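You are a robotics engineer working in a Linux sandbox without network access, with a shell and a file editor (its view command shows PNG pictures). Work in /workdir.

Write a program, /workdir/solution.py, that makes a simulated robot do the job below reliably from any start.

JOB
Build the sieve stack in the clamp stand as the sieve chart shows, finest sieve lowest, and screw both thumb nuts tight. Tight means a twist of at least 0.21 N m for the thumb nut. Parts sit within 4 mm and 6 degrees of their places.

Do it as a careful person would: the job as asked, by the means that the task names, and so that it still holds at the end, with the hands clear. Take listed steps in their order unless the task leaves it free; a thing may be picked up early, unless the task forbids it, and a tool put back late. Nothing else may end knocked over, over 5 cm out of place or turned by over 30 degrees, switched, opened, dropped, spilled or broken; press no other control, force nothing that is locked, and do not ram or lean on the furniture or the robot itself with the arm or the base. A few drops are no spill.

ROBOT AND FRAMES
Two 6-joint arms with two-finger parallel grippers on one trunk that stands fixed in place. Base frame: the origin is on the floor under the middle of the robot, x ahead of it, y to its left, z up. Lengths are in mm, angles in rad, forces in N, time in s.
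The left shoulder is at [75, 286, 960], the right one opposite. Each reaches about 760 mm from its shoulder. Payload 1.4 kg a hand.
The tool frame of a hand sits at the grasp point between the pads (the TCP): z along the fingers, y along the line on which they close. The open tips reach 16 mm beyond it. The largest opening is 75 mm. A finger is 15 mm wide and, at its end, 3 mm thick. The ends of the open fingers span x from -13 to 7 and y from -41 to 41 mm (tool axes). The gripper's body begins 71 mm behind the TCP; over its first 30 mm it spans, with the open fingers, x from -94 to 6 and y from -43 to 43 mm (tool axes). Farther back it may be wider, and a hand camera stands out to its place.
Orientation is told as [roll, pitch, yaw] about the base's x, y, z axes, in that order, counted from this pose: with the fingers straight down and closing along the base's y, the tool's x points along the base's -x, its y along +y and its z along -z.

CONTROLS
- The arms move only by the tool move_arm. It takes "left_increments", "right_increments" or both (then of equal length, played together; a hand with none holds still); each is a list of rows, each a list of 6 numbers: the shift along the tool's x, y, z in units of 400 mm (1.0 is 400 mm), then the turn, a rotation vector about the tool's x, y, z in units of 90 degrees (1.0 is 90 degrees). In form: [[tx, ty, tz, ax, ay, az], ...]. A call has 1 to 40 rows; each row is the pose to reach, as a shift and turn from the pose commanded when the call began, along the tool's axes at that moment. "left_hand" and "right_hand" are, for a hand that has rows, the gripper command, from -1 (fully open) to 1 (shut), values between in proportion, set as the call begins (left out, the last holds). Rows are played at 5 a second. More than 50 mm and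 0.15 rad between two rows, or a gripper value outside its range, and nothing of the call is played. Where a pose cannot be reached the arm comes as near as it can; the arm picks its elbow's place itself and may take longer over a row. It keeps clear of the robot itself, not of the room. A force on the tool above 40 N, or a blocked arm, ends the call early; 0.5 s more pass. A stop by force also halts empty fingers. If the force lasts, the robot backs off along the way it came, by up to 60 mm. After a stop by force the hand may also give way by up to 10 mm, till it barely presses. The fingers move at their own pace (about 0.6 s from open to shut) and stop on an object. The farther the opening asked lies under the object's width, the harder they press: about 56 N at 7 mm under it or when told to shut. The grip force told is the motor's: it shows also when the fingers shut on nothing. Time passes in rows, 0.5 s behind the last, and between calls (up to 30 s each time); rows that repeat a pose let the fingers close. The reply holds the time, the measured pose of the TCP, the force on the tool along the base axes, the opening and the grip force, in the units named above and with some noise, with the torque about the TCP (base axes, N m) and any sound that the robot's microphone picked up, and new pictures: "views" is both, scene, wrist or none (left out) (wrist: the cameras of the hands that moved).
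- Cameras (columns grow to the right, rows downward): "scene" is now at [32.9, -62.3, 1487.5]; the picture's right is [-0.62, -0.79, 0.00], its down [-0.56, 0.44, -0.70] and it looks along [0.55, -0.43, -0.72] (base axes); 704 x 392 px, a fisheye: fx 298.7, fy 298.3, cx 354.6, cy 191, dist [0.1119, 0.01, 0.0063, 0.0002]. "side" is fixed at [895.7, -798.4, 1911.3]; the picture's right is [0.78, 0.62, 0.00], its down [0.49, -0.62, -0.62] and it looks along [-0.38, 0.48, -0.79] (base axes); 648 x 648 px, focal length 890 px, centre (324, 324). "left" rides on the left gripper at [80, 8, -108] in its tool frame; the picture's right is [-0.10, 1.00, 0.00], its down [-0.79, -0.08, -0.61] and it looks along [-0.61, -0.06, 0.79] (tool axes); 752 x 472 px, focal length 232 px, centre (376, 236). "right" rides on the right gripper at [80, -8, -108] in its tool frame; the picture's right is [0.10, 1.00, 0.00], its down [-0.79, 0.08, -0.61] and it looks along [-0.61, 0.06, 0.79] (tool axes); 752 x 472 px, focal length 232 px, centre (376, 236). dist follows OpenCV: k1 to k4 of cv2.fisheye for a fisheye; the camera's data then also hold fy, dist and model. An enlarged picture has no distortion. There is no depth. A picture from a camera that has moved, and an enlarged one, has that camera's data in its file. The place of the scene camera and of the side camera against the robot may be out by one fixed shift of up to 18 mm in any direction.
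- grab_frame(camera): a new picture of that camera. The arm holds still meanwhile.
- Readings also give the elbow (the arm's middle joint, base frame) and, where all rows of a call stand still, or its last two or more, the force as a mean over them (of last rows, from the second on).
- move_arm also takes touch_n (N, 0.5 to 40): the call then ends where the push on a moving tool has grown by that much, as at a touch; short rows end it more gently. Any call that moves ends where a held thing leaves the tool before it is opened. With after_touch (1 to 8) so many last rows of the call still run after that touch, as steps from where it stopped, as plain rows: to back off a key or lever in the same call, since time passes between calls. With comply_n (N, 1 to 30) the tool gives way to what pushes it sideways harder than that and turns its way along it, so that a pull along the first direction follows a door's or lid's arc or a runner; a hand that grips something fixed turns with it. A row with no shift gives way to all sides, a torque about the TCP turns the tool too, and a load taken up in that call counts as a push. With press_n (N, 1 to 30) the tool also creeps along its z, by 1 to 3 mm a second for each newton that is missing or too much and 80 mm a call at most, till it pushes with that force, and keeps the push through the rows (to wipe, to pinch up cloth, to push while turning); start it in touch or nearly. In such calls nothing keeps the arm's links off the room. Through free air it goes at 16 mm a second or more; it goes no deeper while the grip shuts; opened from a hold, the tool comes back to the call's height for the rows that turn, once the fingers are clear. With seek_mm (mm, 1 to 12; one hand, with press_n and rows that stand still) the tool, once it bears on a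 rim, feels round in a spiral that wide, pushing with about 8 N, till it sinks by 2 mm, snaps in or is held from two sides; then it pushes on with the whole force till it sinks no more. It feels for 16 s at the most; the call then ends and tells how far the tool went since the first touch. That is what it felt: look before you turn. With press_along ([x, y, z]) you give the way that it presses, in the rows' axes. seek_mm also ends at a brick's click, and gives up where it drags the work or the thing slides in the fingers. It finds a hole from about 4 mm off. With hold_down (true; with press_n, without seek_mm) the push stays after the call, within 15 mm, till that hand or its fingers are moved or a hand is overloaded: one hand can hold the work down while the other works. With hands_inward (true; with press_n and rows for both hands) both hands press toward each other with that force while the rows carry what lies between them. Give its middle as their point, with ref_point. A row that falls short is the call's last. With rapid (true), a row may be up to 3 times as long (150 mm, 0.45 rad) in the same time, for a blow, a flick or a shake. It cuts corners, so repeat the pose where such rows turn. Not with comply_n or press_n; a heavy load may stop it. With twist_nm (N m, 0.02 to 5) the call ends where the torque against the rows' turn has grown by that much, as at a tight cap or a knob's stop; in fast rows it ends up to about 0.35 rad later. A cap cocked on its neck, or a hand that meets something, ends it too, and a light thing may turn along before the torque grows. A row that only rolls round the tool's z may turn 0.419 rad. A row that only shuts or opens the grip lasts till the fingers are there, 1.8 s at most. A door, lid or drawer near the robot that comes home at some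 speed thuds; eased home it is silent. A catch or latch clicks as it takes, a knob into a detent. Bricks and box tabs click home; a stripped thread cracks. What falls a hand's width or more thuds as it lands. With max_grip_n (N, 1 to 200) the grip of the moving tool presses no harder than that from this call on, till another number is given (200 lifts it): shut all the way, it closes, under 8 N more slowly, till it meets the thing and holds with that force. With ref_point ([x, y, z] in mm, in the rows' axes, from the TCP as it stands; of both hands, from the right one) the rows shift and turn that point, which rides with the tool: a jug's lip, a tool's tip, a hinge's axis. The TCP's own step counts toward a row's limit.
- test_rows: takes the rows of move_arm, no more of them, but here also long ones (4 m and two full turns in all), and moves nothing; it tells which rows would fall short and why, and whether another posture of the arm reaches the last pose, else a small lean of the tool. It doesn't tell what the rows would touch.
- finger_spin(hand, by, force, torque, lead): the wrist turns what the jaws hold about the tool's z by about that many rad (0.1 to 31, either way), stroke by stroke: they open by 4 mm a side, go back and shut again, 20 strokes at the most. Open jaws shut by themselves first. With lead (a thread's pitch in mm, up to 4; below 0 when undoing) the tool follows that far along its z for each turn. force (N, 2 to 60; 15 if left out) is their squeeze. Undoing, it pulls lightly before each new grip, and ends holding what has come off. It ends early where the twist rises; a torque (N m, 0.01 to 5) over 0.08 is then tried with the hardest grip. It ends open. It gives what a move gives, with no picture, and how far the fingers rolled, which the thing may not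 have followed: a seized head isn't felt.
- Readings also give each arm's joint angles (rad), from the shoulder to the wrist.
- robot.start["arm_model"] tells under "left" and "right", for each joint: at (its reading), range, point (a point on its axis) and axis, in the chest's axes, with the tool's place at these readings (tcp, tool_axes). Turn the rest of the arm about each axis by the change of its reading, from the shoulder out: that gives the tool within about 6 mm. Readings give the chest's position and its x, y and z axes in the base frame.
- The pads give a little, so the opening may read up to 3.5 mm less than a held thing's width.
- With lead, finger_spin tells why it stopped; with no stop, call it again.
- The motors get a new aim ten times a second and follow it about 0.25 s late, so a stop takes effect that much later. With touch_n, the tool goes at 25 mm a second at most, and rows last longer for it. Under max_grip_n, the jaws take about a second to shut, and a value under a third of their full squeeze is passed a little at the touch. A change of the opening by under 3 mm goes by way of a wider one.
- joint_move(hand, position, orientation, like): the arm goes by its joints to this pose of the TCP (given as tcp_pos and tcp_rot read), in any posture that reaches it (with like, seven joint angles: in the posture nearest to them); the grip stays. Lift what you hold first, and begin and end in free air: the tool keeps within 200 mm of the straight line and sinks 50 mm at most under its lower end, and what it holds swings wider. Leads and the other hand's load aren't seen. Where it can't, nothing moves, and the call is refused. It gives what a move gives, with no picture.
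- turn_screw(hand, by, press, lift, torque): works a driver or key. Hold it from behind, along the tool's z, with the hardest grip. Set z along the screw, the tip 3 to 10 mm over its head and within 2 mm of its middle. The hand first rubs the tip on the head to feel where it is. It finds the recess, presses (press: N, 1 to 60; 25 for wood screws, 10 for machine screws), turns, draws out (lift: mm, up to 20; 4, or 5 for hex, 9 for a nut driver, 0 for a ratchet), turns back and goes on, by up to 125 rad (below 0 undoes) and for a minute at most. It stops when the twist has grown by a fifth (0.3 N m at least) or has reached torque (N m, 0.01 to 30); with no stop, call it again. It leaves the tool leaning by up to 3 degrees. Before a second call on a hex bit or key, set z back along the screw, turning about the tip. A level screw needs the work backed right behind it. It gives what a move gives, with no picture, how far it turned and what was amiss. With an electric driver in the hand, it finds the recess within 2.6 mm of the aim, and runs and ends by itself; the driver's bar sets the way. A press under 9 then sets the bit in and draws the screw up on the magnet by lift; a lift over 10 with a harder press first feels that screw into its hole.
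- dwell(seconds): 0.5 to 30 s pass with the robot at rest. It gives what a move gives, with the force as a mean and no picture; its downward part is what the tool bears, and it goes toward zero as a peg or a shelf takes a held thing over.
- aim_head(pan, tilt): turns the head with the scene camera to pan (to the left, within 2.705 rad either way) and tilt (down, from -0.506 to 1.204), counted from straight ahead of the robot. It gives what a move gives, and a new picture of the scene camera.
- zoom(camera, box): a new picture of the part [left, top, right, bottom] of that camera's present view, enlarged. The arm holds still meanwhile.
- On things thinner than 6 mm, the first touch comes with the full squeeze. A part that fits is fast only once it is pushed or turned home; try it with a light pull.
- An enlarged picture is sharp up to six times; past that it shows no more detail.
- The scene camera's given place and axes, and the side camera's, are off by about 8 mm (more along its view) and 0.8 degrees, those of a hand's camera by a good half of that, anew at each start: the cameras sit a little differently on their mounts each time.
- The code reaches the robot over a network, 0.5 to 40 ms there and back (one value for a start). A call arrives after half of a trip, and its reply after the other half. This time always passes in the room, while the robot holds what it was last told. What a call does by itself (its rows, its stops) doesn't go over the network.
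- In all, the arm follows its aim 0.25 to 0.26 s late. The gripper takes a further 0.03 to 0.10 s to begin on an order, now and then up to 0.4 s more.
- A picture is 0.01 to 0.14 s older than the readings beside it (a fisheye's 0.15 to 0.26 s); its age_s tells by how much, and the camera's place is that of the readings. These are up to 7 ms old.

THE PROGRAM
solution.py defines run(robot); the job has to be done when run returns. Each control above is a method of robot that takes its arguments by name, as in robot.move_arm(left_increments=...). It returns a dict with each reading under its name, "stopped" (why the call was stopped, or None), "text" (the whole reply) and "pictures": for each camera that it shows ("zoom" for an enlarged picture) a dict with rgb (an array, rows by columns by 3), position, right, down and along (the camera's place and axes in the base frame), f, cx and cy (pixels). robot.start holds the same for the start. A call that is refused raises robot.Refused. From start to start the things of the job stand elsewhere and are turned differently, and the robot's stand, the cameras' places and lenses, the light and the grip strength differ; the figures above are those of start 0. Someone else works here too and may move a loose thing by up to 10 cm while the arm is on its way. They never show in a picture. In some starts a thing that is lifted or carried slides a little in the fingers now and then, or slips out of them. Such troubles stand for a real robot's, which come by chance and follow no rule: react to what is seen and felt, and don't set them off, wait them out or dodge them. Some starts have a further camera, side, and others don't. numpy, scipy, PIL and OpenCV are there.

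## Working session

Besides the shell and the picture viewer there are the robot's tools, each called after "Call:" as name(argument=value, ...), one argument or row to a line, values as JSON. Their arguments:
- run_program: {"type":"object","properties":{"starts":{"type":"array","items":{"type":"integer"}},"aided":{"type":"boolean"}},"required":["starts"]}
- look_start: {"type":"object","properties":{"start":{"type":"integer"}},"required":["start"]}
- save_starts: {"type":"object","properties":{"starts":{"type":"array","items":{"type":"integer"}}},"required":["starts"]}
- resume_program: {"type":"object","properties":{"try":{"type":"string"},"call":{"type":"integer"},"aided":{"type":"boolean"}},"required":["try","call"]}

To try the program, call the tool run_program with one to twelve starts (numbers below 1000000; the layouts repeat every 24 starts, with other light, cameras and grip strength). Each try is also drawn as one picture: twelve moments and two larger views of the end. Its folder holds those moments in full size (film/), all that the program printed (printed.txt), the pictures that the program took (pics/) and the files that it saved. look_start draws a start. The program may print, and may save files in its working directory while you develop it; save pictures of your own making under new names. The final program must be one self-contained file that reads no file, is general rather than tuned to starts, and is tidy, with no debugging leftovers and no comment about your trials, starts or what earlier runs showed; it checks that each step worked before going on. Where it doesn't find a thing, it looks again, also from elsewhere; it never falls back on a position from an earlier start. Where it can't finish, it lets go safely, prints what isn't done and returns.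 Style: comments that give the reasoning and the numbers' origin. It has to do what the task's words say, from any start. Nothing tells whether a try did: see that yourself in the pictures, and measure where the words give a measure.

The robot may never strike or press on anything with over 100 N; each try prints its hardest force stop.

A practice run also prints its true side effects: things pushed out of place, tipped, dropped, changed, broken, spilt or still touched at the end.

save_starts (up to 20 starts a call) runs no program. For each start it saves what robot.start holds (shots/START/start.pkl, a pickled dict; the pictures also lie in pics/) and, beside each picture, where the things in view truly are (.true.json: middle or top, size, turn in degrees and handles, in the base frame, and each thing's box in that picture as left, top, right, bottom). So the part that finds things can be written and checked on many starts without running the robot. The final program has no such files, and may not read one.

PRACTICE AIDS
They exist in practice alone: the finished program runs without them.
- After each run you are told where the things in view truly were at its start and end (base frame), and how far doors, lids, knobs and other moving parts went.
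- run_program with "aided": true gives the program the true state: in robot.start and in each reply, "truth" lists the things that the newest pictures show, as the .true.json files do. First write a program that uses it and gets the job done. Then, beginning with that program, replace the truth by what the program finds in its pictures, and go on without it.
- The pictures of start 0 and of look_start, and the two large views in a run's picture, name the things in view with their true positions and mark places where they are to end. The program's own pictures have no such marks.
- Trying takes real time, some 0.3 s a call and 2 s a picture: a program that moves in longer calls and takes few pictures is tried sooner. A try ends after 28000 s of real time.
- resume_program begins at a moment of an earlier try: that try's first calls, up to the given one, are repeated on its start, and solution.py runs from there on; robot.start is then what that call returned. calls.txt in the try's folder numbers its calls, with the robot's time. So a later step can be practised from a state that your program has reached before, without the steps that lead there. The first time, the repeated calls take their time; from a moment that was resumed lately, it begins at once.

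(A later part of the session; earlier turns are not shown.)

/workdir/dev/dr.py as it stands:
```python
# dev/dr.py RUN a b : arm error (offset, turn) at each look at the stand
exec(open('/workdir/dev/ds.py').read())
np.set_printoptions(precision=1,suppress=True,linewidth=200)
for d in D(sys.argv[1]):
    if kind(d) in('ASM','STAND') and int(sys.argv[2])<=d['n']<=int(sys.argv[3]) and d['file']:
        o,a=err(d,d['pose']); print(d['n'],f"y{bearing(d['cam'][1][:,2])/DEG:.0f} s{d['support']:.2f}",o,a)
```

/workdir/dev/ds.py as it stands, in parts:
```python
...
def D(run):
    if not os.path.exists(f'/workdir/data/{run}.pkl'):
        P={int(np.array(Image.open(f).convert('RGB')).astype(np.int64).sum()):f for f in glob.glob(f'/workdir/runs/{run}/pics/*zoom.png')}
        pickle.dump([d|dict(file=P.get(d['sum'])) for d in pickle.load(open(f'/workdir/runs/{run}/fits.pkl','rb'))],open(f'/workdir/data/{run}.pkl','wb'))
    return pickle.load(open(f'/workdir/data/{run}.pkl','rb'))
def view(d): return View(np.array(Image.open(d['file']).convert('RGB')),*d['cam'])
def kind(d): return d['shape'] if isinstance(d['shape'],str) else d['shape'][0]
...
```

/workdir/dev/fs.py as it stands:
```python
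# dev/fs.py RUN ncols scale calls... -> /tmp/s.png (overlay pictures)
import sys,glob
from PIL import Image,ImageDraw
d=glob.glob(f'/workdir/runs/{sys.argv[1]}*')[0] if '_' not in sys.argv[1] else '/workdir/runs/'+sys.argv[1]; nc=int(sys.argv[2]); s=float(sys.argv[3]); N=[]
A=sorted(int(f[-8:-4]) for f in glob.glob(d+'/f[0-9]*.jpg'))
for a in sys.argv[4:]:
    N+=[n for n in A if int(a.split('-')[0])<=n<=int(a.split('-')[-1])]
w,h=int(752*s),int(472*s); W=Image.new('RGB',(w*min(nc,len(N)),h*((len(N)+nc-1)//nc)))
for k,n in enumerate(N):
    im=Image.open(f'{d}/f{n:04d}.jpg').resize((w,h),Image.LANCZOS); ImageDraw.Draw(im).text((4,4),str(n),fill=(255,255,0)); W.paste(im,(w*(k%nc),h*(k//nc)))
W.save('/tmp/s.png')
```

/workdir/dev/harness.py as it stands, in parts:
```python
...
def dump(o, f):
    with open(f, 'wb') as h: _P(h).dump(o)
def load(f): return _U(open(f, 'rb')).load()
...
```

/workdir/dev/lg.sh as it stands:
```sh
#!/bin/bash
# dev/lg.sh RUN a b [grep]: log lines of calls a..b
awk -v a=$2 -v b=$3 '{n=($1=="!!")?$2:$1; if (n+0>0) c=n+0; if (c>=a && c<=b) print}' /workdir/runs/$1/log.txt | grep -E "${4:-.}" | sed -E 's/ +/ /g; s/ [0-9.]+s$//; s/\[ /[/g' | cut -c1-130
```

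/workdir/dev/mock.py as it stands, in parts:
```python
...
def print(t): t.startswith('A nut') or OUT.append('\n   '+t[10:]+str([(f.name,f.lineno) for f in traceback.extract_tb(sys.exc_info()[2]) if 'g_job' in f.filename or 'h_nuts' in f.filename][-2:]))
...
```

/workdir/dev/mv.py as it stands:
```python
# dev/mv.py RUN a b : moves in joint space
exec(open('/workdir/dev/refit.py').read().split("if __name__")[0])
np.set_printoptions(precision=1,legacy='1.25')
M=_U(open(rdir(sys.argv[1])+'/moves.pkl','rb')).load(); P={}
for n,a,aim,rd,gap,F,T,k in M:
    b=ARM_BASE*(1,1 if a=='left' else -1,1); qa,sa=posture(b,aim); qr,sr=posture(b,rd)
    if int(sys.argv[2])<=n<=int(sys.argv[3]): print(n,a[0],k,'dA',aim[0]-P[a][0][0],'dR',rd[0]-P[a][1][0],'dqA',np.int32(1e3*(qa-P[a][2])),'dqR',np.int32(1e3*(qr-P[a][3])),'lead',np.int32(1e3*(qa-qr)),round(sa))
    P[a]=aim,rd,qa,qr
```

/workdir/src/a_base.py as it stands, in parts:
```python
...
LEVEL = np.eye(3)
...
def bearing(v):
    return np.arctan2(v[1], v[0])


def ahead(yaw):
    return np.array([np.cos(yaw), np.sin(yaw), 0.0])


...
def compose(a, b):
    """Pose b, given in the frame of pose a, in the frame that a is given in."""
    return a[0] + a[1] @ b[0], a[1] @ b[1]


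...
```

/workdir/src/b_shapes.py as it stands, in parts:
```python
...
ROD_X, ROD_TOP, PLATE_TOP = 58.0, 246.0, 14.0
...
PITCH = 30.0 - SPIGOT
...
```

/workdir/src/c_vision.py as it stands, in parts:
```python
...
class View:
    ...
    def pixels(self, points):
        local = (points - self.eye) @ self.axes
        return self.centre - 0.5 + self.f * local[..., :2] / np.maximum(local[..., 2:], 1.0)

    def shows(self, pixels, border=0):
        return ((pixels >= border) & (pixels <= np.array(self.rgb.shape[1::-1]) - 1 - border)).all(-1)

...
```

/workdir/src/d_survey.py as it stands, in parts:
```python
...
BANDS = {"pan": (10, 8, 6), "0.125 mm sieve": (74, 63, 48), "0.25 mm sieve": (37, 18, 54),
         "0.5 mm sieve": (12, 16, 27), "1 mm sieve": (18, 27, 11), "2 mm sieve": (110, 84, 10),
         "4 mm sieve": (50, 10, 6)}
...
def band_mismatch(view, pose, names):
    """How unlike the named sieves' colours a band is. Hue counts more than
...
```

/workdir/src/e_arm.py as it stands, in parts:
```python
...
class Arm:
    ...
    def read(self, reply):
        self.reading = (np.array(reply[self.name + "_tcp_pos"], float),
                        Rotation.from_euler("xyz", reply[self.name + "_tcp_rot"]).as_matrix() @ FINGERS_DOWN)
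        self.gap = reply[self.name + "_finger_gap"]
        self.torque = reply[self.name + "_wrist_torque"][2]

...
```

View /tmp/s.png

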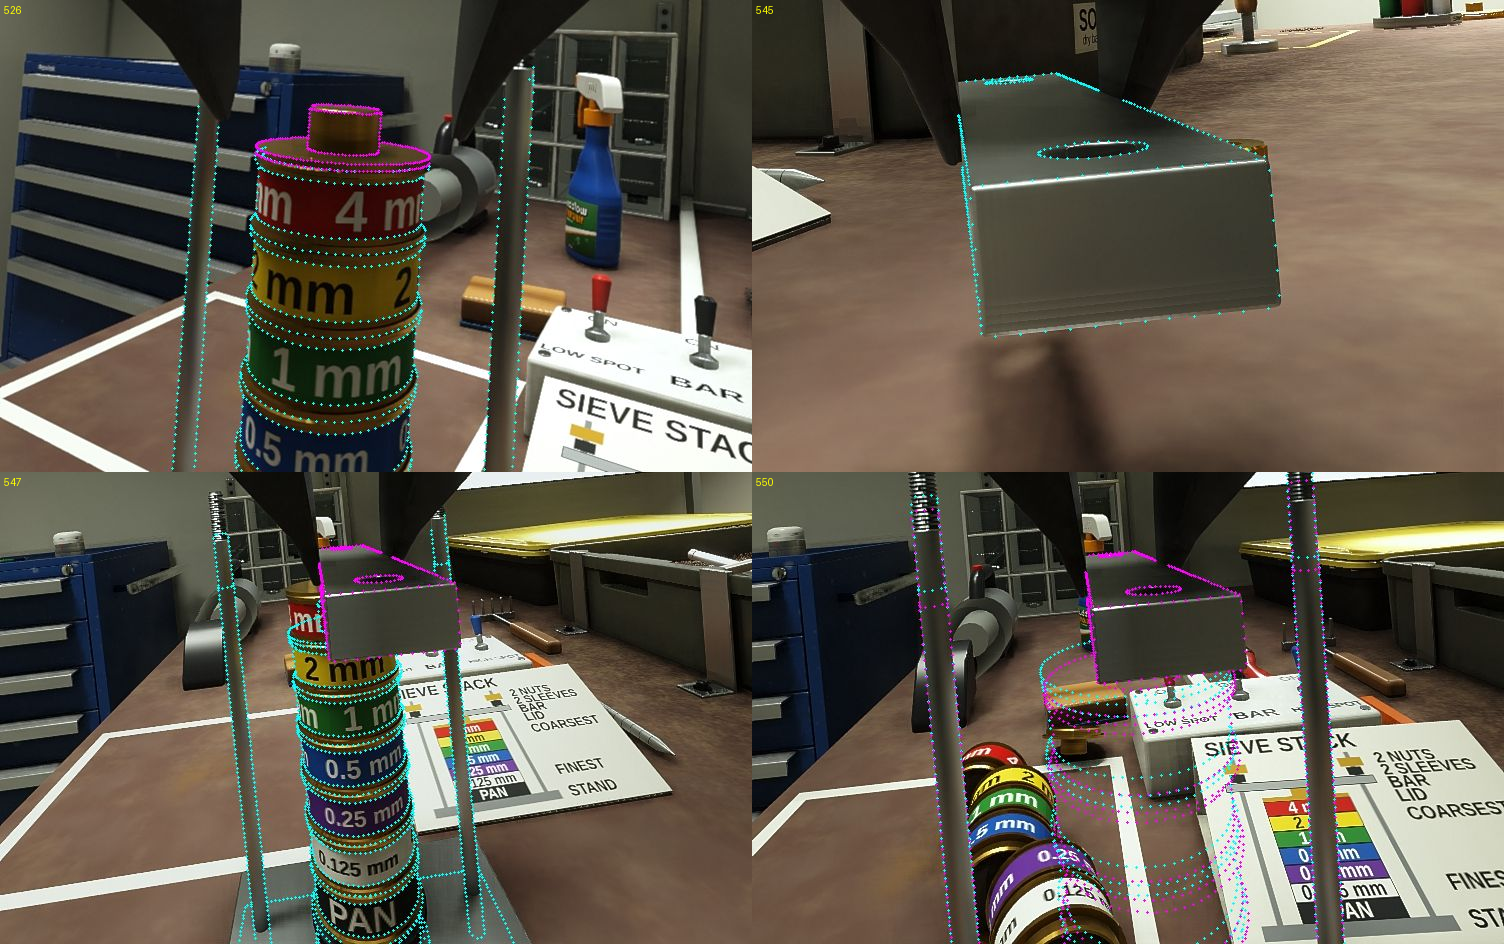

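```bash
cd /workdir; export OMP_NUM_THREADS=1 OPENBLAS_NUM_THREADS=1; python3 dev/dr.py 037_start84 0 500 | awk 'NR%1==0' | cut -c1-70 | tail -52; grep -E "PICK|Could" runs/037_start84/log.txt | head -20; cat dev/ds.py
```

```text
206 y-12 s0.73 [ -2.5 -13.1 -12. ] [ 6.5 -1.4 -2. ]
211 y-12 s0.72 [ -2.7 -12.1 -12.9] [ 6.5 -1.5 -1.9]
214 y-12 s0.73 [ -2.3 -12.5 -11.4] [ 6.5 -1.2 -2.2]
217 y-12 s0.73 [ -2.7 -14.2  -9.8] [ 6.6 -1.1 -1.9]
221 y-11 s0.73 [ -4.3 -17.4 -10.5] [ 6.8 -1.1 -1.6]
240 y-8 s0.74 [ -3.7 -17.3 -12.7] [ 6.8 -1.2 -2.2]
243 y-8 s0.76 [ -1.3 -12.3 -11.9] [ 6.7 -0.9 -1.2]
248 y-8 s0.77 [ -0.8 -12.5  -9.2] [ 6.9 -0.7 -1.2]
251 y-7 s0.75 [ -1.4 -13.5  -9.7] [ 6.7 -0.9 -1.5]
255 y-7 s0.77 [ -3.2 -17.  -11. ] [ 7.  -1.1 -1.4]
272 y16 s0.70 [-16.1  -7.   -5.4] [-5.  -0.2  2.8]
275 y15 s0.42 [-11.9  -4.7  -8.9] [-5.9  2.   2.8]
275 y15 s0.65 [ -9.7  -3.1 -11.3] [-6.2  2.3  2.6]
280 y15 s0.40 [-13.3  -5.   -7.8] [-5.8  1.2  1.5]
280 y15 s0.73 [-15.7  -6.6  -5.4] [-4.9  0.1  2.1]
285 y15 s0.71 [-13.5  -5.1  -6.1] [-4.7 -0.4  2. ]
290 y16 s0.40 [-11.4   0.4  -2.5] [-4.2 -1.8  1.5]
290 y16 s0.41 [-2.   6.2 -9.6] [-0.9 -6.1 -1.5]
295 y15 s0.42 [ -9.5  -0.2 -10.2] [-2.8 -2.9  2. ]
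295 y15 s0.61 [ -9.4   0.9 -12.7] [-1.9 -4.   3.3]
300 y16 s0.60 [ -9.8   0.9 -19.9] [-1.6 -4.4  3.4]
305 y16 s0.58 [ -7.7   3.8 -20.8] [-2.  -5.   1.9]
310 y15 s0.59 [-13.5  -1.4 -24.8] [-2.5 -4.   2.7]
315 y16 s0.56 [ -6.9   2.5 -20.6] [-1.9 -5.   1.7]
344 y-3 s0.73 [ -4.  -20.5 -16.4] [ 6.9 -1.1 -2.4]
345 y-6 s0.72 [ -4.2 -20.2 -16.7] [ 6.9 -1.1 -2.4]
348 y3 s0.64 [-18.9   1.5  -9.6] [-5.5  1.4  3.9]
349 y7 s0.62 [-18.4   0.6  -9.5] [-5.5  1.3  3.6]
367 y12 s0.66 [-16.3  -6.   -6.8] [-5.2  0.5  2.9]
370 y12 s0.69 [-15.7  -5.9  -5.6] [-5.   0.4  3.2]
375 y11 s0.68 [-15.4  -4.7  -4.4] [-4.9  0.6  2.8]
380 y11 s0.70 [-14.5  -4.4  -4.4] [-4.9  0.4  2.9]
412 y-4 s0.69 [ -1.9 -14.7 -14.5] [ 7.  -1.4 -0.6]
413 y-4 s0.72 [ -1.9 -15.7 -14.4] [ 7.  -1.4 -0.8]
416 y3 s0.63 [-16.3  -1.9  -6.9] [-5.7  0.5  2.5]
417 y5 s0.64 [-16.4  -2.1  -7.1] [-5.7  0.5  2.7]
432 y16 s0.68 [-14.2  -7.5  -4.3] [-5.2 -0.8  2.4]
435 y15 s0.71 [-15.   -7.1  -4.8] [-5.   0.2  1.3]
439 y15 s0.74 [-15.2  -6.9  -3.1] [-5.1  0.5  1.3]
443 y16 s0.73 [-15.3  -7.1  -3.8] [-5.1  0.5  1.3]
447 y15 s0.72 [-15.2  -6.8  -3.2] [-5.1  0.5  1.4]
451 y16 s0.75 [-16.8  -5.2  -4.5] [-5.4  0.2  1.3]
468 y-20 s0.74 [ -4.5 -13.6 -10.1] [ 6.4 -1.9 -0.8]
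471 y-20 s0.50 [  0.1 -15.  -15. ] [ 7.  -0.5 -1.6]
471 y-20 s0.75 [  0.8 -14.7   2.1] [ 7.2 -0.3 -0.9]
476 y-19 s0.54 [ -1.5 -13.1  -2.8] [ 6.7 -1.2 -0.7]
476 y-19 s0.74 [ -1.6 -13.3  -7.7] [ 6.5 -1.5 -0.9]
481 y-20 s0.75 [ -1.9 -14.9  -8.4] [ 6.5 -1.5 -0.6]
486 y-19 s0.74 [ -0.4 -15.8  -9.2] [ 6.3 -1.8 -1. ]
491 y-19 s0.73 [  2.  -16.5 -16.9] [ 5.8 -3.  -0.8]
493 y-19 s0.58 [  0.2 -16.6 -22.9] [ 5.4 -3.5 -0.9]
497 y-20 s0.75 [ -5.2 -16.9 -33. ] [ 6.5 -1.7 -0.8]
24 t=51 PICK pan [621.4 152.7 784.6] left tilt 44 yaw -15/-8 ease 14
58 t=111 PICK 0.125 mm sieve [439.7 167.  784.6] left tilt 44 yaw -19/-8 ease 14
111 t=165 PICK 0.25 mm sieve [ 625.  -207.   784.6] right tilt 44 yaw 9/8 ease 15
115 Could not fit the 0.25 mm sieve: the 0.25 mm sieve is not where it was seen before.
134 t=211 PICK 0.25 mm sieve [ 647.8 -275.3  784.6] right tilt 48 yaw 2/8 ease 14
188 t=270 PICK 0.5 mm sieve [623.  241.  784.6] left tilt 46 yaw -6/-8 ease 14
221 t=317 PICK 1 mm sieve [488.4  66.4 784.6] left tilt 48 yaw -29/-4 ease 13
255 t=356 PICK 2 mm sieve [ 617.7 -130.1  784.6] right tilt 50 yaw 10/12 ease 13
318 Could not fit the 2 mm sieve: the 2 mm sieve does not come to rest over its seat.
349 t=492 PICK 2 mm sieve [ 625.2 -128.   784.6] right tilt 52 yaw 10/8 ease 11
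383 Could not fit the 2 mm sieve: the right arm falls short.
417 t=587 PICK 2 mm sieve [ 635.2 -126.6  784.6] right tilt 50 yaw 10/12 ease 10
451 t=633 PICK 4 mm sieve [531.6 227.2 784.6] left tilt 50 yaw -9/-16 ease 14
497 t=695 PICK lid [ 492.5 -206.2  784.6] right tilt 52 yaw 12/24 ease 14
526 t=736 PICK bar [505.7 -60.8 784.6] left tilt 52 yaw 302/-0 ease 6
568 t=804 PICK bar [621.5  19.2 988.6] right tilt 80 yaw -0/90 ease 5
572 Could not fit the bar: the right hand's camera does not find the stand.
587 Could not fit the bar: the left hand's camera does not find the stand.
600 Could not fit the bar: the left hand's camera does not find the stand.
613 Could not fit the bar: the left hand's camera does not find the stand.
# neutral dataset access: D(run) -> list of dicts; view(d), shp(desc), oth(d)
exec(open('/workdir/dev/v.py').read())
G=globals()
def D(run):
    if not os.path.exists(f'/workdir/data/{run}.pkl'):
        P={int(np.array(Image.open(f).convert('RGB')).astype(np.int64).sum()):f for f in glob.glob(f'/workdir/runs/{run}/pics/*zoom.png')}
        pickle.dump([d|dict(file=P.get(d['sum'])) for d in pickle.load(open(f'/workdir/runs/{run}/fits.pkl','rb'))],open(f'/workdir/data/{run}.pkl','wb'))
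    return pickle.load(open(f'/workdir/data/{run}.pkl','rb'))
def view(d): return View(np.array(Image.open(d['file']).convert('RGB')),*d['cam'])
def kind(d): return d['shape'] if isinstance(d['shape'],str) else d['shape'][0]
def shp(s,play=0.8):
    if isinstance(s,str): return G[s]
    if s[0]=='GRIPPER': return gripper(abs(s[1]))
    S=STAND
    for k,at in s[1]: S=S.joined(G[k],at,play)
    return S
def oth(d): return [(shp(s),p) for s,p in d['others']]
def told(d):
    j=json.load(open(d['file'][:-4]+'.json')); return np.array(j['position'],float),turn(turn_vector(np.c_[j['right'],j['down'],j['along']].astype(float)))
def err(d,pose):
    """offset and turn (deg) from the told camera to the camera in the job's frame, at a point 130 mm ahead"""
    cam=compose(compose(d['guess'],inverse(pose)),d['cam'][:2]); t=told(d)
    return (t[0]+130*t[1][:,2])-(cam[0]+130*cam[1][:,2]),turn_vector(cam[1]@t[1].T)/DEG
```

```bash
cd /workdir; export OMP_NUM_THREADS=1 OPENBLAS_NUM_THREADS=1; dev/lg.sh 037_start84 451 498; python3 dev/mv.py 037_start84 458 497; python3 dev/fs.py 037_start84 3 0.7 466 471 476 486 491 493 497 459 462
```

```text
 451 ASM r12 s0.75 d [-2.1 2. -0.7] a [0.3 0.3 0.1] top [1.3 0. ]
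 451 SIEVE r6 s0.67 d [0.4 -0.2 0.6] a [0.3 0. 0. ]
== checkpoint 451 t 633 wall 1028
451 t=633 PICK 4 mm sieve [531.6 227.2 784.6] left tilt 50 yaw -9/-16 ease 14
 455 SIEVE r25 s0.66 d [-1.1 -1.2 3.8] a [0.6 -1.5 0. ]
 457 SIEVE r7 s0.68 d [-0.1 1. -0.4] a [0.2 -0. 0. ]
 459 SIEVE r5 s0.58 d [0.1 0.8 -0.4] a [-0.2 -0.1 -0. ]
 462 SIEVE r5 s0.57 d [-0.2 -0.2 -0. ] a [0.1 -0. -0. ]
 466 SIEVE r6 s0.75 d [2.4 1. -4.2] a [0.3 -4. 0. ]
 held gap 35.7 hold [21.5 0.5 19.3] offset [-8.4 -10.9 -7.9] skew [6. 0.3 -1. ]
 468 ASM r20 s0.74 d [-0.8 3.3 3.5] a [0.5 0.4 0. ] top [1.1 -0. ]
 468 SIEVE r5 s0.69 d [0.5 -0.1 -0.2] a [-0.1 -0.3 0. ]
 471 ASM r7 s0.50 d [5.8 -1.7 -4.6] a [-0.6 -1.5 0.7] top [1.4 -0. ]
 471 ASM r20 s0.75 d [6. -1.5 12.6] a [-0.7 -1.6 0. ] top [1.6 0. ]
 471 SIEVE r3 s0.76 d [0.1 -0.1 0. ] a [-0.2 -0.3 -0. ]
 471 miss [-2.9 -0.2 6.4] lean 0.8 gap 35.9 
 476 ASM r7 s0.54 d [-2.9 1.8 -5. ] a [0.5 0.9 -0.2] top [1.4 -0.2]
 476 ASM r20 s0.74 d [-3.2 1.9 -10. ] a [0.6 1.2 0. ] top [1.5 -0. ]
 476 SIEVE r3 s0.78 d [0. -0.1 -0.1] a [-0. -0.3 -0. ]
 476 miss [-0.9 1.2 17.2] lean 0.3 gap 35.6 
 481 ASM r7 s0.75 d [-0.4 -1.6 -0.7] a [0. 0.1 -0.2] top [1.5 -0. ]
 481 SIEVE r3 s0.80 d [0.2 -0.1 -0.1] a [-0.2 -0.5 0. ]
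 481 miss [0.8 1.3 12.6] lean 0.8 gap 35.6 
 486 ASM r7 s0.74 d [1.5 -0.7 -0.8] a [0.2 0.2 0.4] top [0.7 0.8]
 486 SIEVE r3 s0.80 d [0.6 -0.2 -0.1] a [-0.3 -0.7 -0. ]
 486 miss [-0.3 1.5 0.6] lean 0.2 gap 36.3 
 491 ASM r7 s0.73 d [1.5 -0.4 -7.8] a [0.5 1.2 -0.2] top [0.8 0.6]
 491 SIEVE r3 s0.76 d [-0.6 -0.1 0.1] a [-0.2 1. -0. ]
 491 miss [0.6 0.9 0.3] lean 0.5 gap 36.4 
 492 lowered [-0.8 -0.4 -10.5] cmd [-25.7 12.2 -47.7]
 493 ASM r7 s0.58 d [-2. 0.1 -6. ] a [0.3 0.5 0.1] top [0.7 0.4]
 493 SIEVE r3 s0.82 d [-0.3 0.1 -0. ] a [0.1 0.5 0. ]
 493 miss [2. -0. -2.9] lean 0.1 gap 36.4 
 497 ASM r12 s0.75 d [-3.9 -1.4 -8. ] a [-1.1 -1.8 -0.2] top [1.4 -0.2]
 497 SIEVE r6 s0.52 d [1.3 -0.1 0.2] a [-0.1 -0.2 0. ]
== checkpoint 497 t 695 wall 1153
497 t=695 PICK lid [492.5 -206.2 784.6] right tilt 52 yaw 12/24 ease 14
458 l (5, 0.1) dA [ -1.   -0.7 -28.4] dR [ -0.3   0.7 -27.7] dqA [   1   85   20 -105   -9   -5] dqR [   1   83   19 -103   -1    1] lead [  0   5   3 -16  -2   3] 225
460 l (2, 0.0) dA [-0.2 -0.4  0.7] dR [-0.2  1.   0.2] dqA [  3  -1   4  -7 -13   1] dqR [  5  -1   2  -2 -10   0] lead [ -2   4   5 -21  -5   4] 226
461 l (2, 0.2) dA [-0.5  2.4 -2.4] dR [-0.2 -0.7 -1.6] dqA [-2  4  1 -2 20  7] dqR [-3  4  2 -9  5  4] lead [ -1   4   4 -14   9   7] 226
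463 l (1, 0.0) dA [0. 0. 0.] dR [ 7.1 -0.8  6.8] dqA [0 0 0 0 0 0] dqR [  0   0   4 -47   0   0] lead [-1  4  0 33  9  6] 226
464 l (1, 0.1) dA [0. 0. 0.] dR [0.1 0.  0. ] dqA [0 0 0 0 0 0] dqR [0 0 0 0 0 0] lead [-1  4  0 32  9  6] 226
465 l (6, 0.1) dA [ 5.3 -2.  56.6] dR [-1.2  0.4 45.3] dqA [   1 -154  -37  158   -9   -4] dqR [   1 -139  -38  187   -1    0] lead [ -1 -10   1   3   1   2] 218
467 l (17, 0.1) dA [  18.5 -207.6  132.9] dR [  19.5 -209.2  137. ] dqA [-401  198 -956  871  173 -202] dqR [-402  189 -956  869  167 -196] lead [-1 -1  1  6  8 -3] 58
469 l (2, 0.1) dA [ 2.1  5.  -9.5] dR [ 1.7  5.5 -9.3] dqA [ 10  28 -28  34  -7  14] dqR [ 10  21 -15  24  -1   3] lead [  0   5 -11  16   2   7] 54
470 l (7, 0.0) dA [64.4 -1.1 -1.1] dR [68.7 -2.8  3.5] dqA [  61  381 -671  286  -49   44] dqR [  60  386 -684  275  -40   44] lead [ 0  1  1 27 -6  7] 4
472 l (2, 0.0) dA [ 9.3 -2.6 13.9] dR [ 5.4 -1.1  9.9] dqA [  2   3 -29 -30   7 -14] dqR [  2  25 -71  17   0   0] lead [  0 -20  44 -20   0  -6] 3
473 l (2, 0.1) dA [0.4 0.7 0.7] dR [-3.7  2.6 -7. ] dqA [ 0 -2  2 -2  4  2] dqR [  0 -11  35   1   1   0] lead [  0 -11  11 -24   3  -3] 3
474 l (2, 0.0) dA [-0.5 -1.4 -1.1] dR [ 2.9 -2.   4.8] dqA [ 0  0  2 -2 -8  3] dqR [  0   2 -12 -10  -1   0] lead [  0 -13  26 -16  -3   0] 3
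475 l (2, 0.1) dA [-1.2  2.1 -0.4] dR [-5.9  3.9 -9.1] dqA [ 0 -3  2  8  7 -4] dqR [ 0  0 11 29  1  0] lead [  0 -16  17 -36   2  -4] 3
477 l (2, 0.1) dA [ -1.2  -0.7 -13. ] dR [ 4.  -3.1 -0.8] dqA [  1  16   6   1 -14  10] dqR [  0   6   0 -24  -2   0] lead [  1  -7  23 -10  -9   5] 4
478 l (2, 0.1) dA [-5.   3.4 -0.9] dR [-3.9  3.2 -0.9] dqA [ 1 -6  2 28  0  1] dqR [ 3 -1 -6 28 -6  1] lead [  0 -12  32 -10  -2   5] 4
479 l (2, 0.1) dA [ 5.5 -1.2  0.6] dR [ 3.9 -1.8 -0.4] dqA [ -2   4   2 -28  19  -6] dqR [ -1  15 -21  -7   7   0] lead [ -1 -24  56 -31   8   0] 4
480 l (2, 0.1) dA [-1.2 -2.2  4.5] dR [-2.4  0.1 -0.3] dqA [  0  -8   2  -2 -18   3] dqR [  0 -20  38 -13  -2   0] lead [  0 -12  19 -20  -6   3] 4
482 l (2, 0.1) dA [-10.8   3.7 -33.4] dR [  0.6  -2.2 -15.3] dqA [ -2  80 -79 106  -2   6] dqR [ -2  53 -55  28  -2   2] lead [ 0 15 -3 57 -7  7] 2
483 l (2, 0.0) dA [ 0.6  1.6 -0.8] dR [2.1 0.3 0.5] dqA [ 1  2 -2  2  4 -3] dqR [  2  20 -39  14   0   0] lead [ 0 -2 32 45 -2  2] 2
484 l (2, 0.1) dA [-0.9 -0.4  4.3] dR [-0.7 -0.3  1.6] dqA [-1 -8  1  2  1 -1] dqR [ -1  24 -58  35   1   0] lead [  0 -36  92  11  -2   2] 2
485 l (2, 0.0) dA [ 0.1 -0.5  3.2] dR [-1.7  1.4 -0.7] dqA [ 0 -5  0 -1 -6  4] dqR [  1 -38  77 -33  -2   0] lead [ 0 -2 15 44 -7  6] 2
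487 l (2, 0.1) dA [-13.5   8.5 -41.9] dR [ 0.2  0.4 -9.9] dqA [ -2  58   0  67  20 -18] dqR [-3 16  0  0 17 -2] lead [  0  39  14 112  -4  -9] 2
488 l (3, 0.1) dA [-0.9 -1.5  4.9] dR [1.1 0.6 1.2] dqA [  2  -8   0   2 -20   5] dqR [  2  14 -31  15  -4   0] lead [  0  16  45  99 -19  -3] 2
489 l (3, 0.1) dA [-1.1 -0.7 -1.6] dR [-2.2 -1.3 -1.1] dqA [-1  2  0  2 -2  0] dqR [ -4 -32  67 -33   2   0] lead [  2  51 -21 135 -24  -1] 2
490 l (3, 0.0) dA [ 0.3  1.1 -0.8] dR [ 4.  -0.7  2.7] dqA [ 2  2 -2  2 -2  3] dqR [   2   64 -133   58   -1    1] lead [  2 -10 109  79 -25   0] 2
492 l (2, 0.0) dA [  2.4  -1.3 -16.6] dR [ -0.7  -1.2 -11.3] dqA [ -1  31   0 -20   1  16] dqR [ -2  -9  57 -33   0   9] lead [  3  30  51  92 -23   7] 2
494 l (1, 0.0) dA [0. 0. 0.] dR [18.4 -7.6  4.2] dqA [0 0 0 0 0 0] dqR [   1   14    4 -103    3    9] lead [  2  16  47 196 -26  -1] 2
495 l (4, 0.0) dA [ 43.1 -18.   76.5] dR [-1.8  1.1 28.3] dqA [  -5 -158  169 -330   43    9] dqR [  -2 -133  183 -108    8    3] lead [  0  -8  32 -24   8   4] 7
496 l (9, 0.1) dA [-79.6  24.4   7. ] dR [-80.7  25.2  -2.5] dqA [ -29 -462  766 -294   16  -33] dqR [ -31 -462  797 -307   21  -23] lead [  0  -8   1 -11   2  -5] 76
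```

View /tmp/s.png

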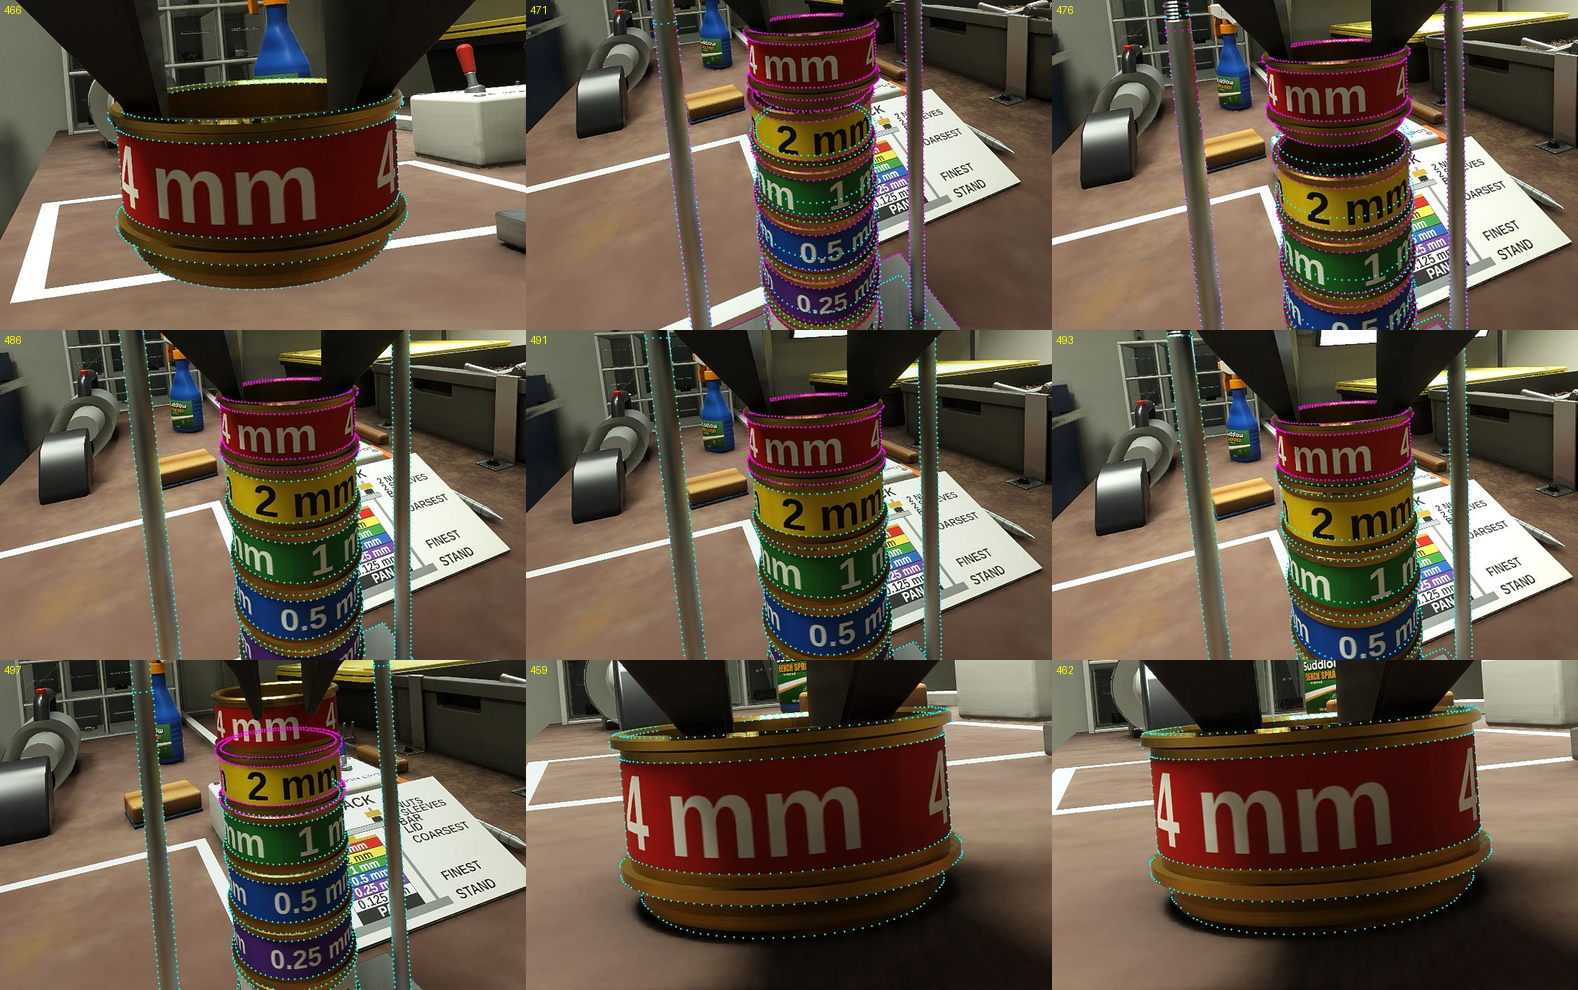

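```bash
cd /workdir; export OMP_NUM_THREADS=1 OPENBLAS_NUM_THREADS=1
cp -r src src_old6
cat > /tmp/t1.py <<'E'
exec(open('/workdir/dev/ds.py').read())
import re
np.set_printoptions(precision=1,suppress=True,linewidth=200)
for run in ['034_start50','034_start53','036_start52','036_start55','037_start61','037_start84']:
    L=open(f'/workdir/runs/{run}/log.txt').read().split('\n'); cur=None
    for i,l in enumerate(L):
        if ' PICK ' in l: cur=re.sub(r'\[.*\]','',l.split('PICK')[1])
        if 'held gap' in l and ('sieve' in cur or 'pan' in cur): print(run[-2:],cur[:44].ljust(44),re.sub(' +',' ',L[i-1])[:60].ljust(60),l[7:16])
E
python3 /tmp/t1.py
cat > /tmp/t2.py <<'E'
exec(open('/workdir/dev/ds.py').read())
np.set_printoptions(precision=2,suppress=True,linewidth=200)
names=list(BANDS)
def mism(v,pose,n,others):
    out=[]
    for lvl in range(-1,n+1):
        p=compose(pose,((PLATE_TOP+lvl*PITCH)*Z,LEVEL))
        facing = bearing((v.eye - p[0]) @ p[1])
        pts = p[0] + np.array([27.5 * ahead(facing + a) + z * Z for a in np.linspace(-1, 1, 31) for z in (13.5, 15, 17, 19, 21, 22.5)]) @ p[1].T
        ok=v.shows(v.pixels(pts))
        out.append(band_mismatch(v,p,names) if ok.mean()>.5 else np.full(7,np.nan))
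    return np.array(out)
R=[]
for run in ['034_start50','034_start53','036_start52','036_start55','037_start61','037_start84']:
    for d in D(run):
        if kind(d)=='ASM' and d['file'] and d['support']>.5:
            n=sum(k=='SIEVE' for k,_ in d['shape'][1]); M=mism(view(d),d['pose'],n,None)
            R.append((run,d['n'],len(d['shape'][1]),n,M))
pickle.dump(R,open('/tmp/lv.pkl','wb'))
E
time python3 /tmp/t2.py
```

```text
50  pan  left tilt 46 yaw -4/-8 ease 13          33 SIEVE r6 s0.79 d [ 3.7 -1.9 1. ] a [-0.2 -2.7 0. ] 0.2s  gap 35.3 
50  0.125 mm sieve  right tilt 38 yaw 37/8 ease  71 SIEVE r6 s0.64 d [0. 0.5 0.9] a [ 1. -0.9 0. ] 0.2s      gap 35.1 
50  0.25 mm sieve  right tilt 38 yaw -10/12 eas  100 SIEVE r6 s0.70 d [ 4. -2.1 1.3] a [-2.5 -0.8 0. ] 0.3s  gap 35.9 
50  0.5 mm sieve  left tilt 52 yaw -16/-12 ease  129 SIEVE r6 s0.78 d [7. 0.6 2.2] a [-1.3 -6.2 -0. ] 0.3s   gap 35.6 
50  1 mm sieve  right tilt 38 yaw 40/4 ease 14   184 SIEVE r6 s0.66 d [1.8 1.8 1.2] a [ 0.9 -1.8 -0. ] 0.3s  gap 35.4 
50  2 mm sieve  right tilt 38 yaw 2/12 ease 16   218 SIEVE r6 s0.69 d [ 2.2 -1.2 0.7] a [-2.6 -0.9 0. ] 0.3s gap 34.6 
50  4 mm sieve  right tilt 38 yaw 47/24 ease 14  252 SIEVE r6 s0.69 d [0.9 1.7 0.8] a [ 2.2 -0.6 0. ] 0.3s   gap 35.4 
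53  pan  left tilt 38 yaw -20/-7 ease 15         33 SIEVE r6 s0.71 d [ 1.2 -2.3 0.3] a [ 0. -0.9 -0. ] 0.2s  gap 35.0 
53  pan  left tilt 38 yaw -20/15 ease 14         111 SIEVE r6 s0.72 d [ 1.8 -0.8 0.5] a [-0. -1.2 -0. ] 0.2s gap 34.8 
53  0.125 mm sieve  right tilt 38 yaw 60/35 eas  140 SIEVE r6 s0.68 d [ 0.4 -1.6 0. ] a [ 1.6 -1.4 -0. ] 0.2 gap 34.8 
53  0.25 mm sieve  right tilt 38 yaw 7/35 ease   168 SIEVE r6 s0.74 d [ 2.3 -1.4 -0.1] a [-2. -0.3 0. ] 0.3s gap 35.7 
53  0.5 mm sieve  left tilt 38 yaw -9/15 ease 1  193 SIEVE r6 s0.72 d [ 2.3 -0.6 1. ] a [-0.7 -1.6 0. ] 0.3s gap 35.6 
53  1 mm sieve  right tilt 38 yaw 65/31 ease 15  219 SIEVE r6 s0.73 d [ 0.3 0.6 -0.7] a [ 1.6 -0.6 -0. ] 0.3 gap 35.0 
53  2 mm sieve  right tilt 38 yaw 22/35 ease 16  261 SIEVE r6 s0.67 d [ 0.8 0.7 -0.6] a [-0.6 -0.8 0. ] 0.3s gap 35.6 
53  4 mm sieve  left tilt 38 yaw -28/-1 ease 15  287 SIEVE r6 s0.73 d [5.1 0.2 0.6] a [ 0.6 -0.7 -0. ] 0.3s  gap 34.0 
52  pan  left tilt 44 yaw -21/-7 ease 14         37 SIEVE r6 s0.76 d [ 4.4 -0.4 1.9] a [-1.6 -4.2 0. ] 0.2s  gap 35.0 
52  0.125 mm sieve  left tilt 42 yaw -26/-7 eas  64 SIEVE r6 s0.77 d [ 1.7 -1.6 0.2] a [-1.1 -1.8 0. ] 0.2s  gap 34.7 
52  0.25 mm sieve  right tilt 38 yaw 9/9 ease 1  103 SIEVE r6 s0.68 d [3. 0.7 0.2] a [ 0.9 0.8 -0. ] 0.2s    gap 35.7 
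52  0.5 mm sieve  left tilt 38 yaw -9/-7 ease 1  133 SIEVE r6 s0.75 d [ 3.3 -0.7 0.8] a [ 0.6 -1.2 -0. ] 0.2 gap 35.4 
52  1 mm sieve  left tilt 38 yaw -37/-3 ease 15  164 SIEVE r6 s0.73 d [ 1.8 -0.4 0.3] a [-0.8 -1.3 0. ] 0.2s gap 35.5 
52  2 mm sieve  right tilt 38 yaw 14/13 ease 15  190 SIEVE r6 s0.68 d [1.4 0.8 0.5] a [ 0.1 0.1 -0. ] 0.2s   gap 34.8 
52  4 mm sieve  left tilt 38 yaw -10/-15 ease 1  224 SIEVE r6 s0.73 d [ 1.4 -2.5 0.2] a [-0.6 -0.1 0. ] 0.2s gap 34.9 
55  pan  left tilt 42 yaw -11/-12 ease 14        34 SIEVE r6 s0.77 d [ 1.9 -1. 0.6] a [ 0.1 -2. -0. ] 0.2s   gap 35.1 
55  0.125 mm sieve  left tilt 42 yaw -16/-8 eas  76 SIEVE r6 s0.74 d [ 1.2 -0.5 -0.2] a [-0.3 -1.8 0. ] 0.2s gap 34.8 
55  0.25 mm sieve  right tilt 44 yaw 2/8 ease 1  103 SIEVE r6 s0.78 d [ 5. -0.1 1. ] a [-0.4 -2.4 -0. ] 0.2s gap 35.4 
55  0.5 mm sieve  left tilt 38 yaw -0/-8 ease 1  134 SIEVE r6 s0.76 d [1.7 1.5 0.1] a [ 0.3 -1.7 0. ] 0.2s   gap 35.3 
55  1 mm sieve  right tilt 50 yaw 27/8 ease 13   161 SIEVE r6 s0.76 d [6. 0.4 0.9] a [ 1. -3.6 -0. ] 0.2s    gap 35.3 
55  2 mm sieve  right tilt 50 yaw 3/12 ease 13   190 SIEVE r6 s0.75 d [ 7.7 -0.7 1.6] a [-0.4 -4.4 -0. ] 0.2 gap 35.3 
55  4 mm sieve  left tilt 38 yaw -2/-16 ease 16  221 SIEVE r6 s0.71 d [ 0.5 -0.6 0.3] a [ 0.9 -0.9 -0. ] 0.2 gap 34.5 
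61  pan  left tilt 44 yaw -44/-7 ease 14         38 SIEVE r6 s0.75 d [ 1. 1. -2.3] a [-0.8 -1.7 0. ] 0.2s    gap 35.1 
61  0.125 mm sieve  left tilt 44 yaw -36/-7 eas  80 SIEVE r6 s0.74 d [-1. -0.8 -2.3] a [-0.5 -0.9 0. ] 0.2s  gap 35.3 
61  0.25 mm sieve  right tilt 38 yaw -3/9 ease   112 SIEVE r6 s0.72 d [-1.2 -0.1 -0.9] a [-0.6 0.1 0. ] 0.2s gap 34.0 
61  0.5 mm sieve  left tilt 38 yaw -22/-11 ease  143 SIEVE r6 s0.72 d [-1.4 -0.6 -1.1] a [ 0.5 -0.7 0. ] 0.2 gap 35.6 
61  1 mm sieve  right tilt 38 yaw 44/9 ease 15   178 SIEVE r6 s0.72 d [ 0.8 -1.4 -1.5] a [-0.2 -0.4 0. ] 0.2 gap 34.4 
61  2 mm sieve  right tilt 38 yaw 11/9 ease 15   205 SIEVE r6 s0.72 d [-1.1 -0.9 -1.3] a [-0.3 -0.2 -0. ] 0. gap 35.3 
61  4 mm sieve  left tilt 44 yaw -29/-15 ease 1  238 SIEVE r6 s0.72 d [-1.1 -0.2 -1.9] a [-0.6 -1.7 0. ] 0.2 gap 34.8 
84  pan  left tilt 44 yaw -15/-8 ease 14         38 SIEVE r6 s0.78 d [-0.9 0.4 -2.4] a [-0.2 -2.5 0. ] 0.2s  gap 35.0 
84  0.125 mm sieve  left tilt 44 yaw -19/-8 eas  70 SIEVE r6 s0.77 d [-0.4 1. -2.1] a [-1. -2.4 0. ] 0.2s    gap 34.7 
84  0.25 mm sieve  right tilt 48 yaw 2/8 ease 1  147 SIEVE r6 s0.73 d [-1.8 1.3 -4.9] a [ 0.2 -0.9 0. ] 0.2s gap 35.8 
84  0.5 mm sieve  left tilt 46 yaw -6/-8 ease 1  201 SIEVE r6 s0.80 d [ 0.6 1. -3.3] a [ 0.6 -3.1 0. ] 0.4s  gap 35.7 
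84  1 mm sieve  left tilt 48 yaw -29/-4 ease 13  238 SIEVE r6 s0.75 d [ 2.4 -0. -4.6] a [-1.5 -1.8 -0. ] 0.2 gap 35.8 
84  2 mm sieve  right tilt 50 yaw 10/12 ease 13  270 SIEVE r6 s0.73 d [-0.8 0.6 -4.2] a [ 0.7 -4.4 -0. ] 0.2 gap 35.5 
84  2 mm sieve  right tilt 52 yaw 10/8 ease 11   365 SIEVE r6 s0.69 d [ 1. -0.2 -4.7] a [ 0.7 -4.7 -0. ] 0.2 gap 35.5 
84  2 mm sieve  right tilt 50 yaw 10/12 ease 10  430 SIEVE r6 s0.65 d [-1.1 0.1 -5.7] a [ 0.3 -0.7 0. ] 0.2s gap 35.4 
84  4 mm sieve  left tilt 50 yaw -9/-16 ease 14  466 SIEVE r6 s0.75 d [ 2.4 1. -4.2] a [ 0.3 -4. 0. ] 0.2s   gap 35.7 
real	0m20.831s
user	0m18.388s
sys	0m1.807s
```

```bash
cd /workdir; export OMP_NUM_THREADS=1 OPENBLAS_NUM_THREADS=1
cat > /tmp/t3.py <<'E'
import pickle, numpy as np, collections, warnings
warnings.simplefilter('ignore')
np.set_printoptions(precision=2,suppress=True,linewidth=200)
R=pickle.load(open('/tmp/lv.pkl','rb'))
S=collections.defaultdict(list)
for run,c,m,n,M in R:
    # rows: level -1..n ; hypothesis k: model level l is truly at row l+k
    rows=np.array([[M[l+1+k,l] for l in range(n)] for k in(-1,0,1)])
    sc=np.nanmean(rows,1)
    S[run,m].append((np.nanmin([sc[0],sc[2]])-sc[1],c,sc,np.isfinite(rows).sum(1)))
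for k,v in S.items():
    v2=[x for x in v if np.isfinite(x[0])]
    if v2: w=min(v2,key=lambda x:x[0]); print(k[0][-2:],k[1],len(v),len(v2),f'{np.median([x[0] for x in v2]):.2f} worst {w[0]:.2f}',*w[1:], 'neg',[x[1] for x in v2 if x[0]<0][:8])
E
python3 /tmp/t3.py
```

```text
50 1 5 5 0.10 worst -0.05 73 [0.66 0.71 0.67] [1 1 1] neg [73]
50 2 5 5 0.10 worst 0.08 110 [0.13 0.06 0.42] [2 2 2] neg []
50 3 6 6 0.31 worst 0.19 134 [0.37 0.18 0.68] [3 3 3] neg []
50 4 10 10 0.32 worst 0.10 186 [0.52 0.42 0.71] [4 4 4] neg []
50 5 6 6 0.28 worst 0.23 220 [0.48 0.25 0.61] [5 5 5] neg []
50 6 5 5 0.37 worst 0.34 257 [0.67 0.2  0.54] [3 4 5] neg []
50 7 7 7 0.53 worst 0.38 280 [0.55 0.17 0.55] [7 7 7] neg []
50 8 14 14 0.49 worst 0.11 315 [0.64 0.53 0.68] [7 7 7] neg []
50 9 5 5 0.55 worst 0.37 387 [0.54 0.18 0.61] [7 7 7] neg []
50 10 40 8 0.44 worst 0.38 489 [0.71 0.33 0.73] [7 7 7] neg []
53 1 6 6 0.02 worst -0.14 142 [0.33 0.47 0.45] [1 1 1] neg [142]
53 2 5 5 0.10 worst 0.08 182 [0.26 0.18 0.38] [2 2 2] neg []
53 3 5 5 0.24 worst 0.16 195 [0.41 0.26 0.47] [3 3 3] neg []
53 4 10 10 0.24 worst 0.18 224 [0.52 0.27 0.46] [2 3 4] neg []
53 5 5 5 0.16 worst 0.13 268 [0.43 0.3  0.5 ] [2 3 4] neg []
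53 6 7 7 0.35 worst 0.32 302 [0.71 0.21 0.53] [3 4 5] neg []
53 7 6 6 0.39 worst 0.28 323 [0.54 0.24 0.52] [7 7 7] neg []
53 8 17 17 0.50 worst 0.16 349 [0.6  0.45 0.62] [7 7 7] neg []
53 9 21 6 0.36 worst 0.33 494 [0.53 0.2  0.6 ] [7 7 7] neg []
53 10 6 6 0.52 worst 0.34 549 [0.66 0.24 0.58] [4 5 6] neg []
53 11 6 6 0.64 worst 0.34 579 [0.53 0.2  0.57] [7 7 7] neg []
53 12 52 48 0.69 worst 0.34 606 [0.66 0.23 0.57] [5 6 7] neg []
53 13 4 4 0.35 worst 0.34 694 [0.53 0.19 0.6 ] [7 7 7] neg []
52 1 7 7 0.21 worst 0.14 83 [0.26 0.12 0.63] [1 1 1] neg []
52 2 6 6 0.16 worst 0.13 105 [0.56 0.34 0.47] [2 2 2] neg []
52 3 6 6 0.36 worst 0.24 135 [0.55 0.31 0.59] [3 3 3] neg []
52 4 5 5 0.37 worst 0.18 166 [0.48 0.3  0.63] [4 4 4] neg []
52 5 8 8 0.24 worst 0.21 195 [0.53 0.28 0.49] [2 3 4] neg []
52 6 6 6 0.36 worst 0.33 235 [1.01 0.26 0.59] [2 3 4] neg []
52 7 5 5 0.40 worst 0.37 256 [0.65 0.25 0.63] [6 7 7] neg []
52 8 19 19 0.61 worst 0.29 289 [0.97 0.52 0.81] [2 3 4] neg []
52 9 13 13 0.38 worst 0.21 380 [0.73 0.42 0.63] [7 7 7] neg []
52 10 43 43 0.39 worst 0.33 498 [0.65 0.28 0.61] [7 7 7] neg []
55 1 5 5 0.24 worst 0.14 87 [0.2  0.07 0.65] [1 1 1] neg []
55 2 6 6 0.28 worst 0.14 108 [0.21 0.07 0.57] [2 2 2] neg []
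55 3 5 5 0.28 worst 0.24 141 [0.38 0.13 0.59] [3 3 3] neg []
55 4 6 6 0.40 worst 0.34 163 [0.48 0.15 0.56] [4 4 4] neg []
55 5 6 6 0.28 worst 0.24 199 [0.47 0.22 0.54] [2 3 4] neg []
55 6 5 5 0.36 worst 0.30 231 [0.94 0.34 0.64] [2 3 4] neg []
55 7 6 6 0.35 worst 0.27 252 [0.62 0.35 0.62] [7 7 7] neg []
55 8 15 15 0.60 worst 0.31 285 [0.66 0.35 0.7 ] [7 7 7] neg []
55 9 5 3 0.50 worst 0.44 350 [0.7  0.25 0.75] [1 2 3] neg []
55 10 31 31 0.51 worst 0.30 528 [0.62 0.33 0.68] [7 7 7] neg []
55 11 7 7 0.58 worst 0.43 584 [0.68 0.16 0.6 ] [4 5 6] neg []
55 12 84 84 0.62 worst 0.31 621 [0.65 0.34 0.68] [7 7 7] neg []
55 13 8 8 0.43 worst 0.38 1132 [0.67 0.29 0.74] [7 7 7] neg []
61 1 6 6 0.10 worst 0.08 85 [0.25 0.17 0.42] [1 1 1] neg []
61 2 5 5 0.14 worst 0.08 114 [0.42 0.29 0.37] [2 2 2] neg []
61 3 7 7 0.34 worst 0.25 164 [0.42 0.17 0.52] [3 3 3] neg []
61 4 5 5 0.35 worst 0.34 188 [0.58 0.17 0.51] [2 3 4] neg []
61 5 6 6 0.31 worst 0.26 207 [0.48 0.21 0.56] [5 5 5] neg []
61 6 5 5 0.36 worst 0.32 240 [0.56 0.22 0.55] [6 6 6] neg []
61 7 5 5 0.52 worst 0.39 270 [0.55 0.16 0.57] [7 7 7] neg []
61 8 14 14 0.49 worst 0.18 295 [0.62 0.44 0.63] [7 7 7] neg []
61 9 5 5 0.53 worst 0.38 366 [0.54 0.16 0.6 ] [7 7 7] neg []
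61 10 5 3 0.55 worst 0.54 400 [0.86 0.19 0.73] [2 3 4] neg []
61 11 5 5 0.68 worst 0.38 433 [0.54 0.16 0.59] [7 7 7] neg []
61 12 106 103 0.76 worst 0.46 596 [0.65 0.19 0.77] [1 2 3] neg []
61 13 8 8 0.37 worst 0.35 872 [0.61 0.27 0.65] [7 7 7] neg []
84 1 13 13 0.25 worst 0.17 75 [0.26 0.09 0.63] [1 1 1] neg []
84 2 17 17 0.19 worst 0.10 154 [0.21 0.12 0.6 ] [2 2 2] neg []
84 3 6 6 0.39 worst 0.35 203 [0.47 0.12 0.56] [3 3 3] neg []
84 4 5 5 0.39 worst 0.28 240 [0.46 0.18 0.56] [4 4 4] neg []
84 5 27 27 0.29 worst -0.37 275 [0.62 0.57 0.19] [2 3 4] neg [275]
84 6 10 10 0.36 worst -0.54 497 [1.06 0.79 0.25] [2 3 4] neg [471, 497]
84 7 5 5 0.50 worst 0.46 513 [0.71 0.19 0.64] [4 5 6] neg []
84 8 1 1 -0.33 worst -0.33 547 [0.9  0.64 0.3 ] [5 6 7] neg [547]
```

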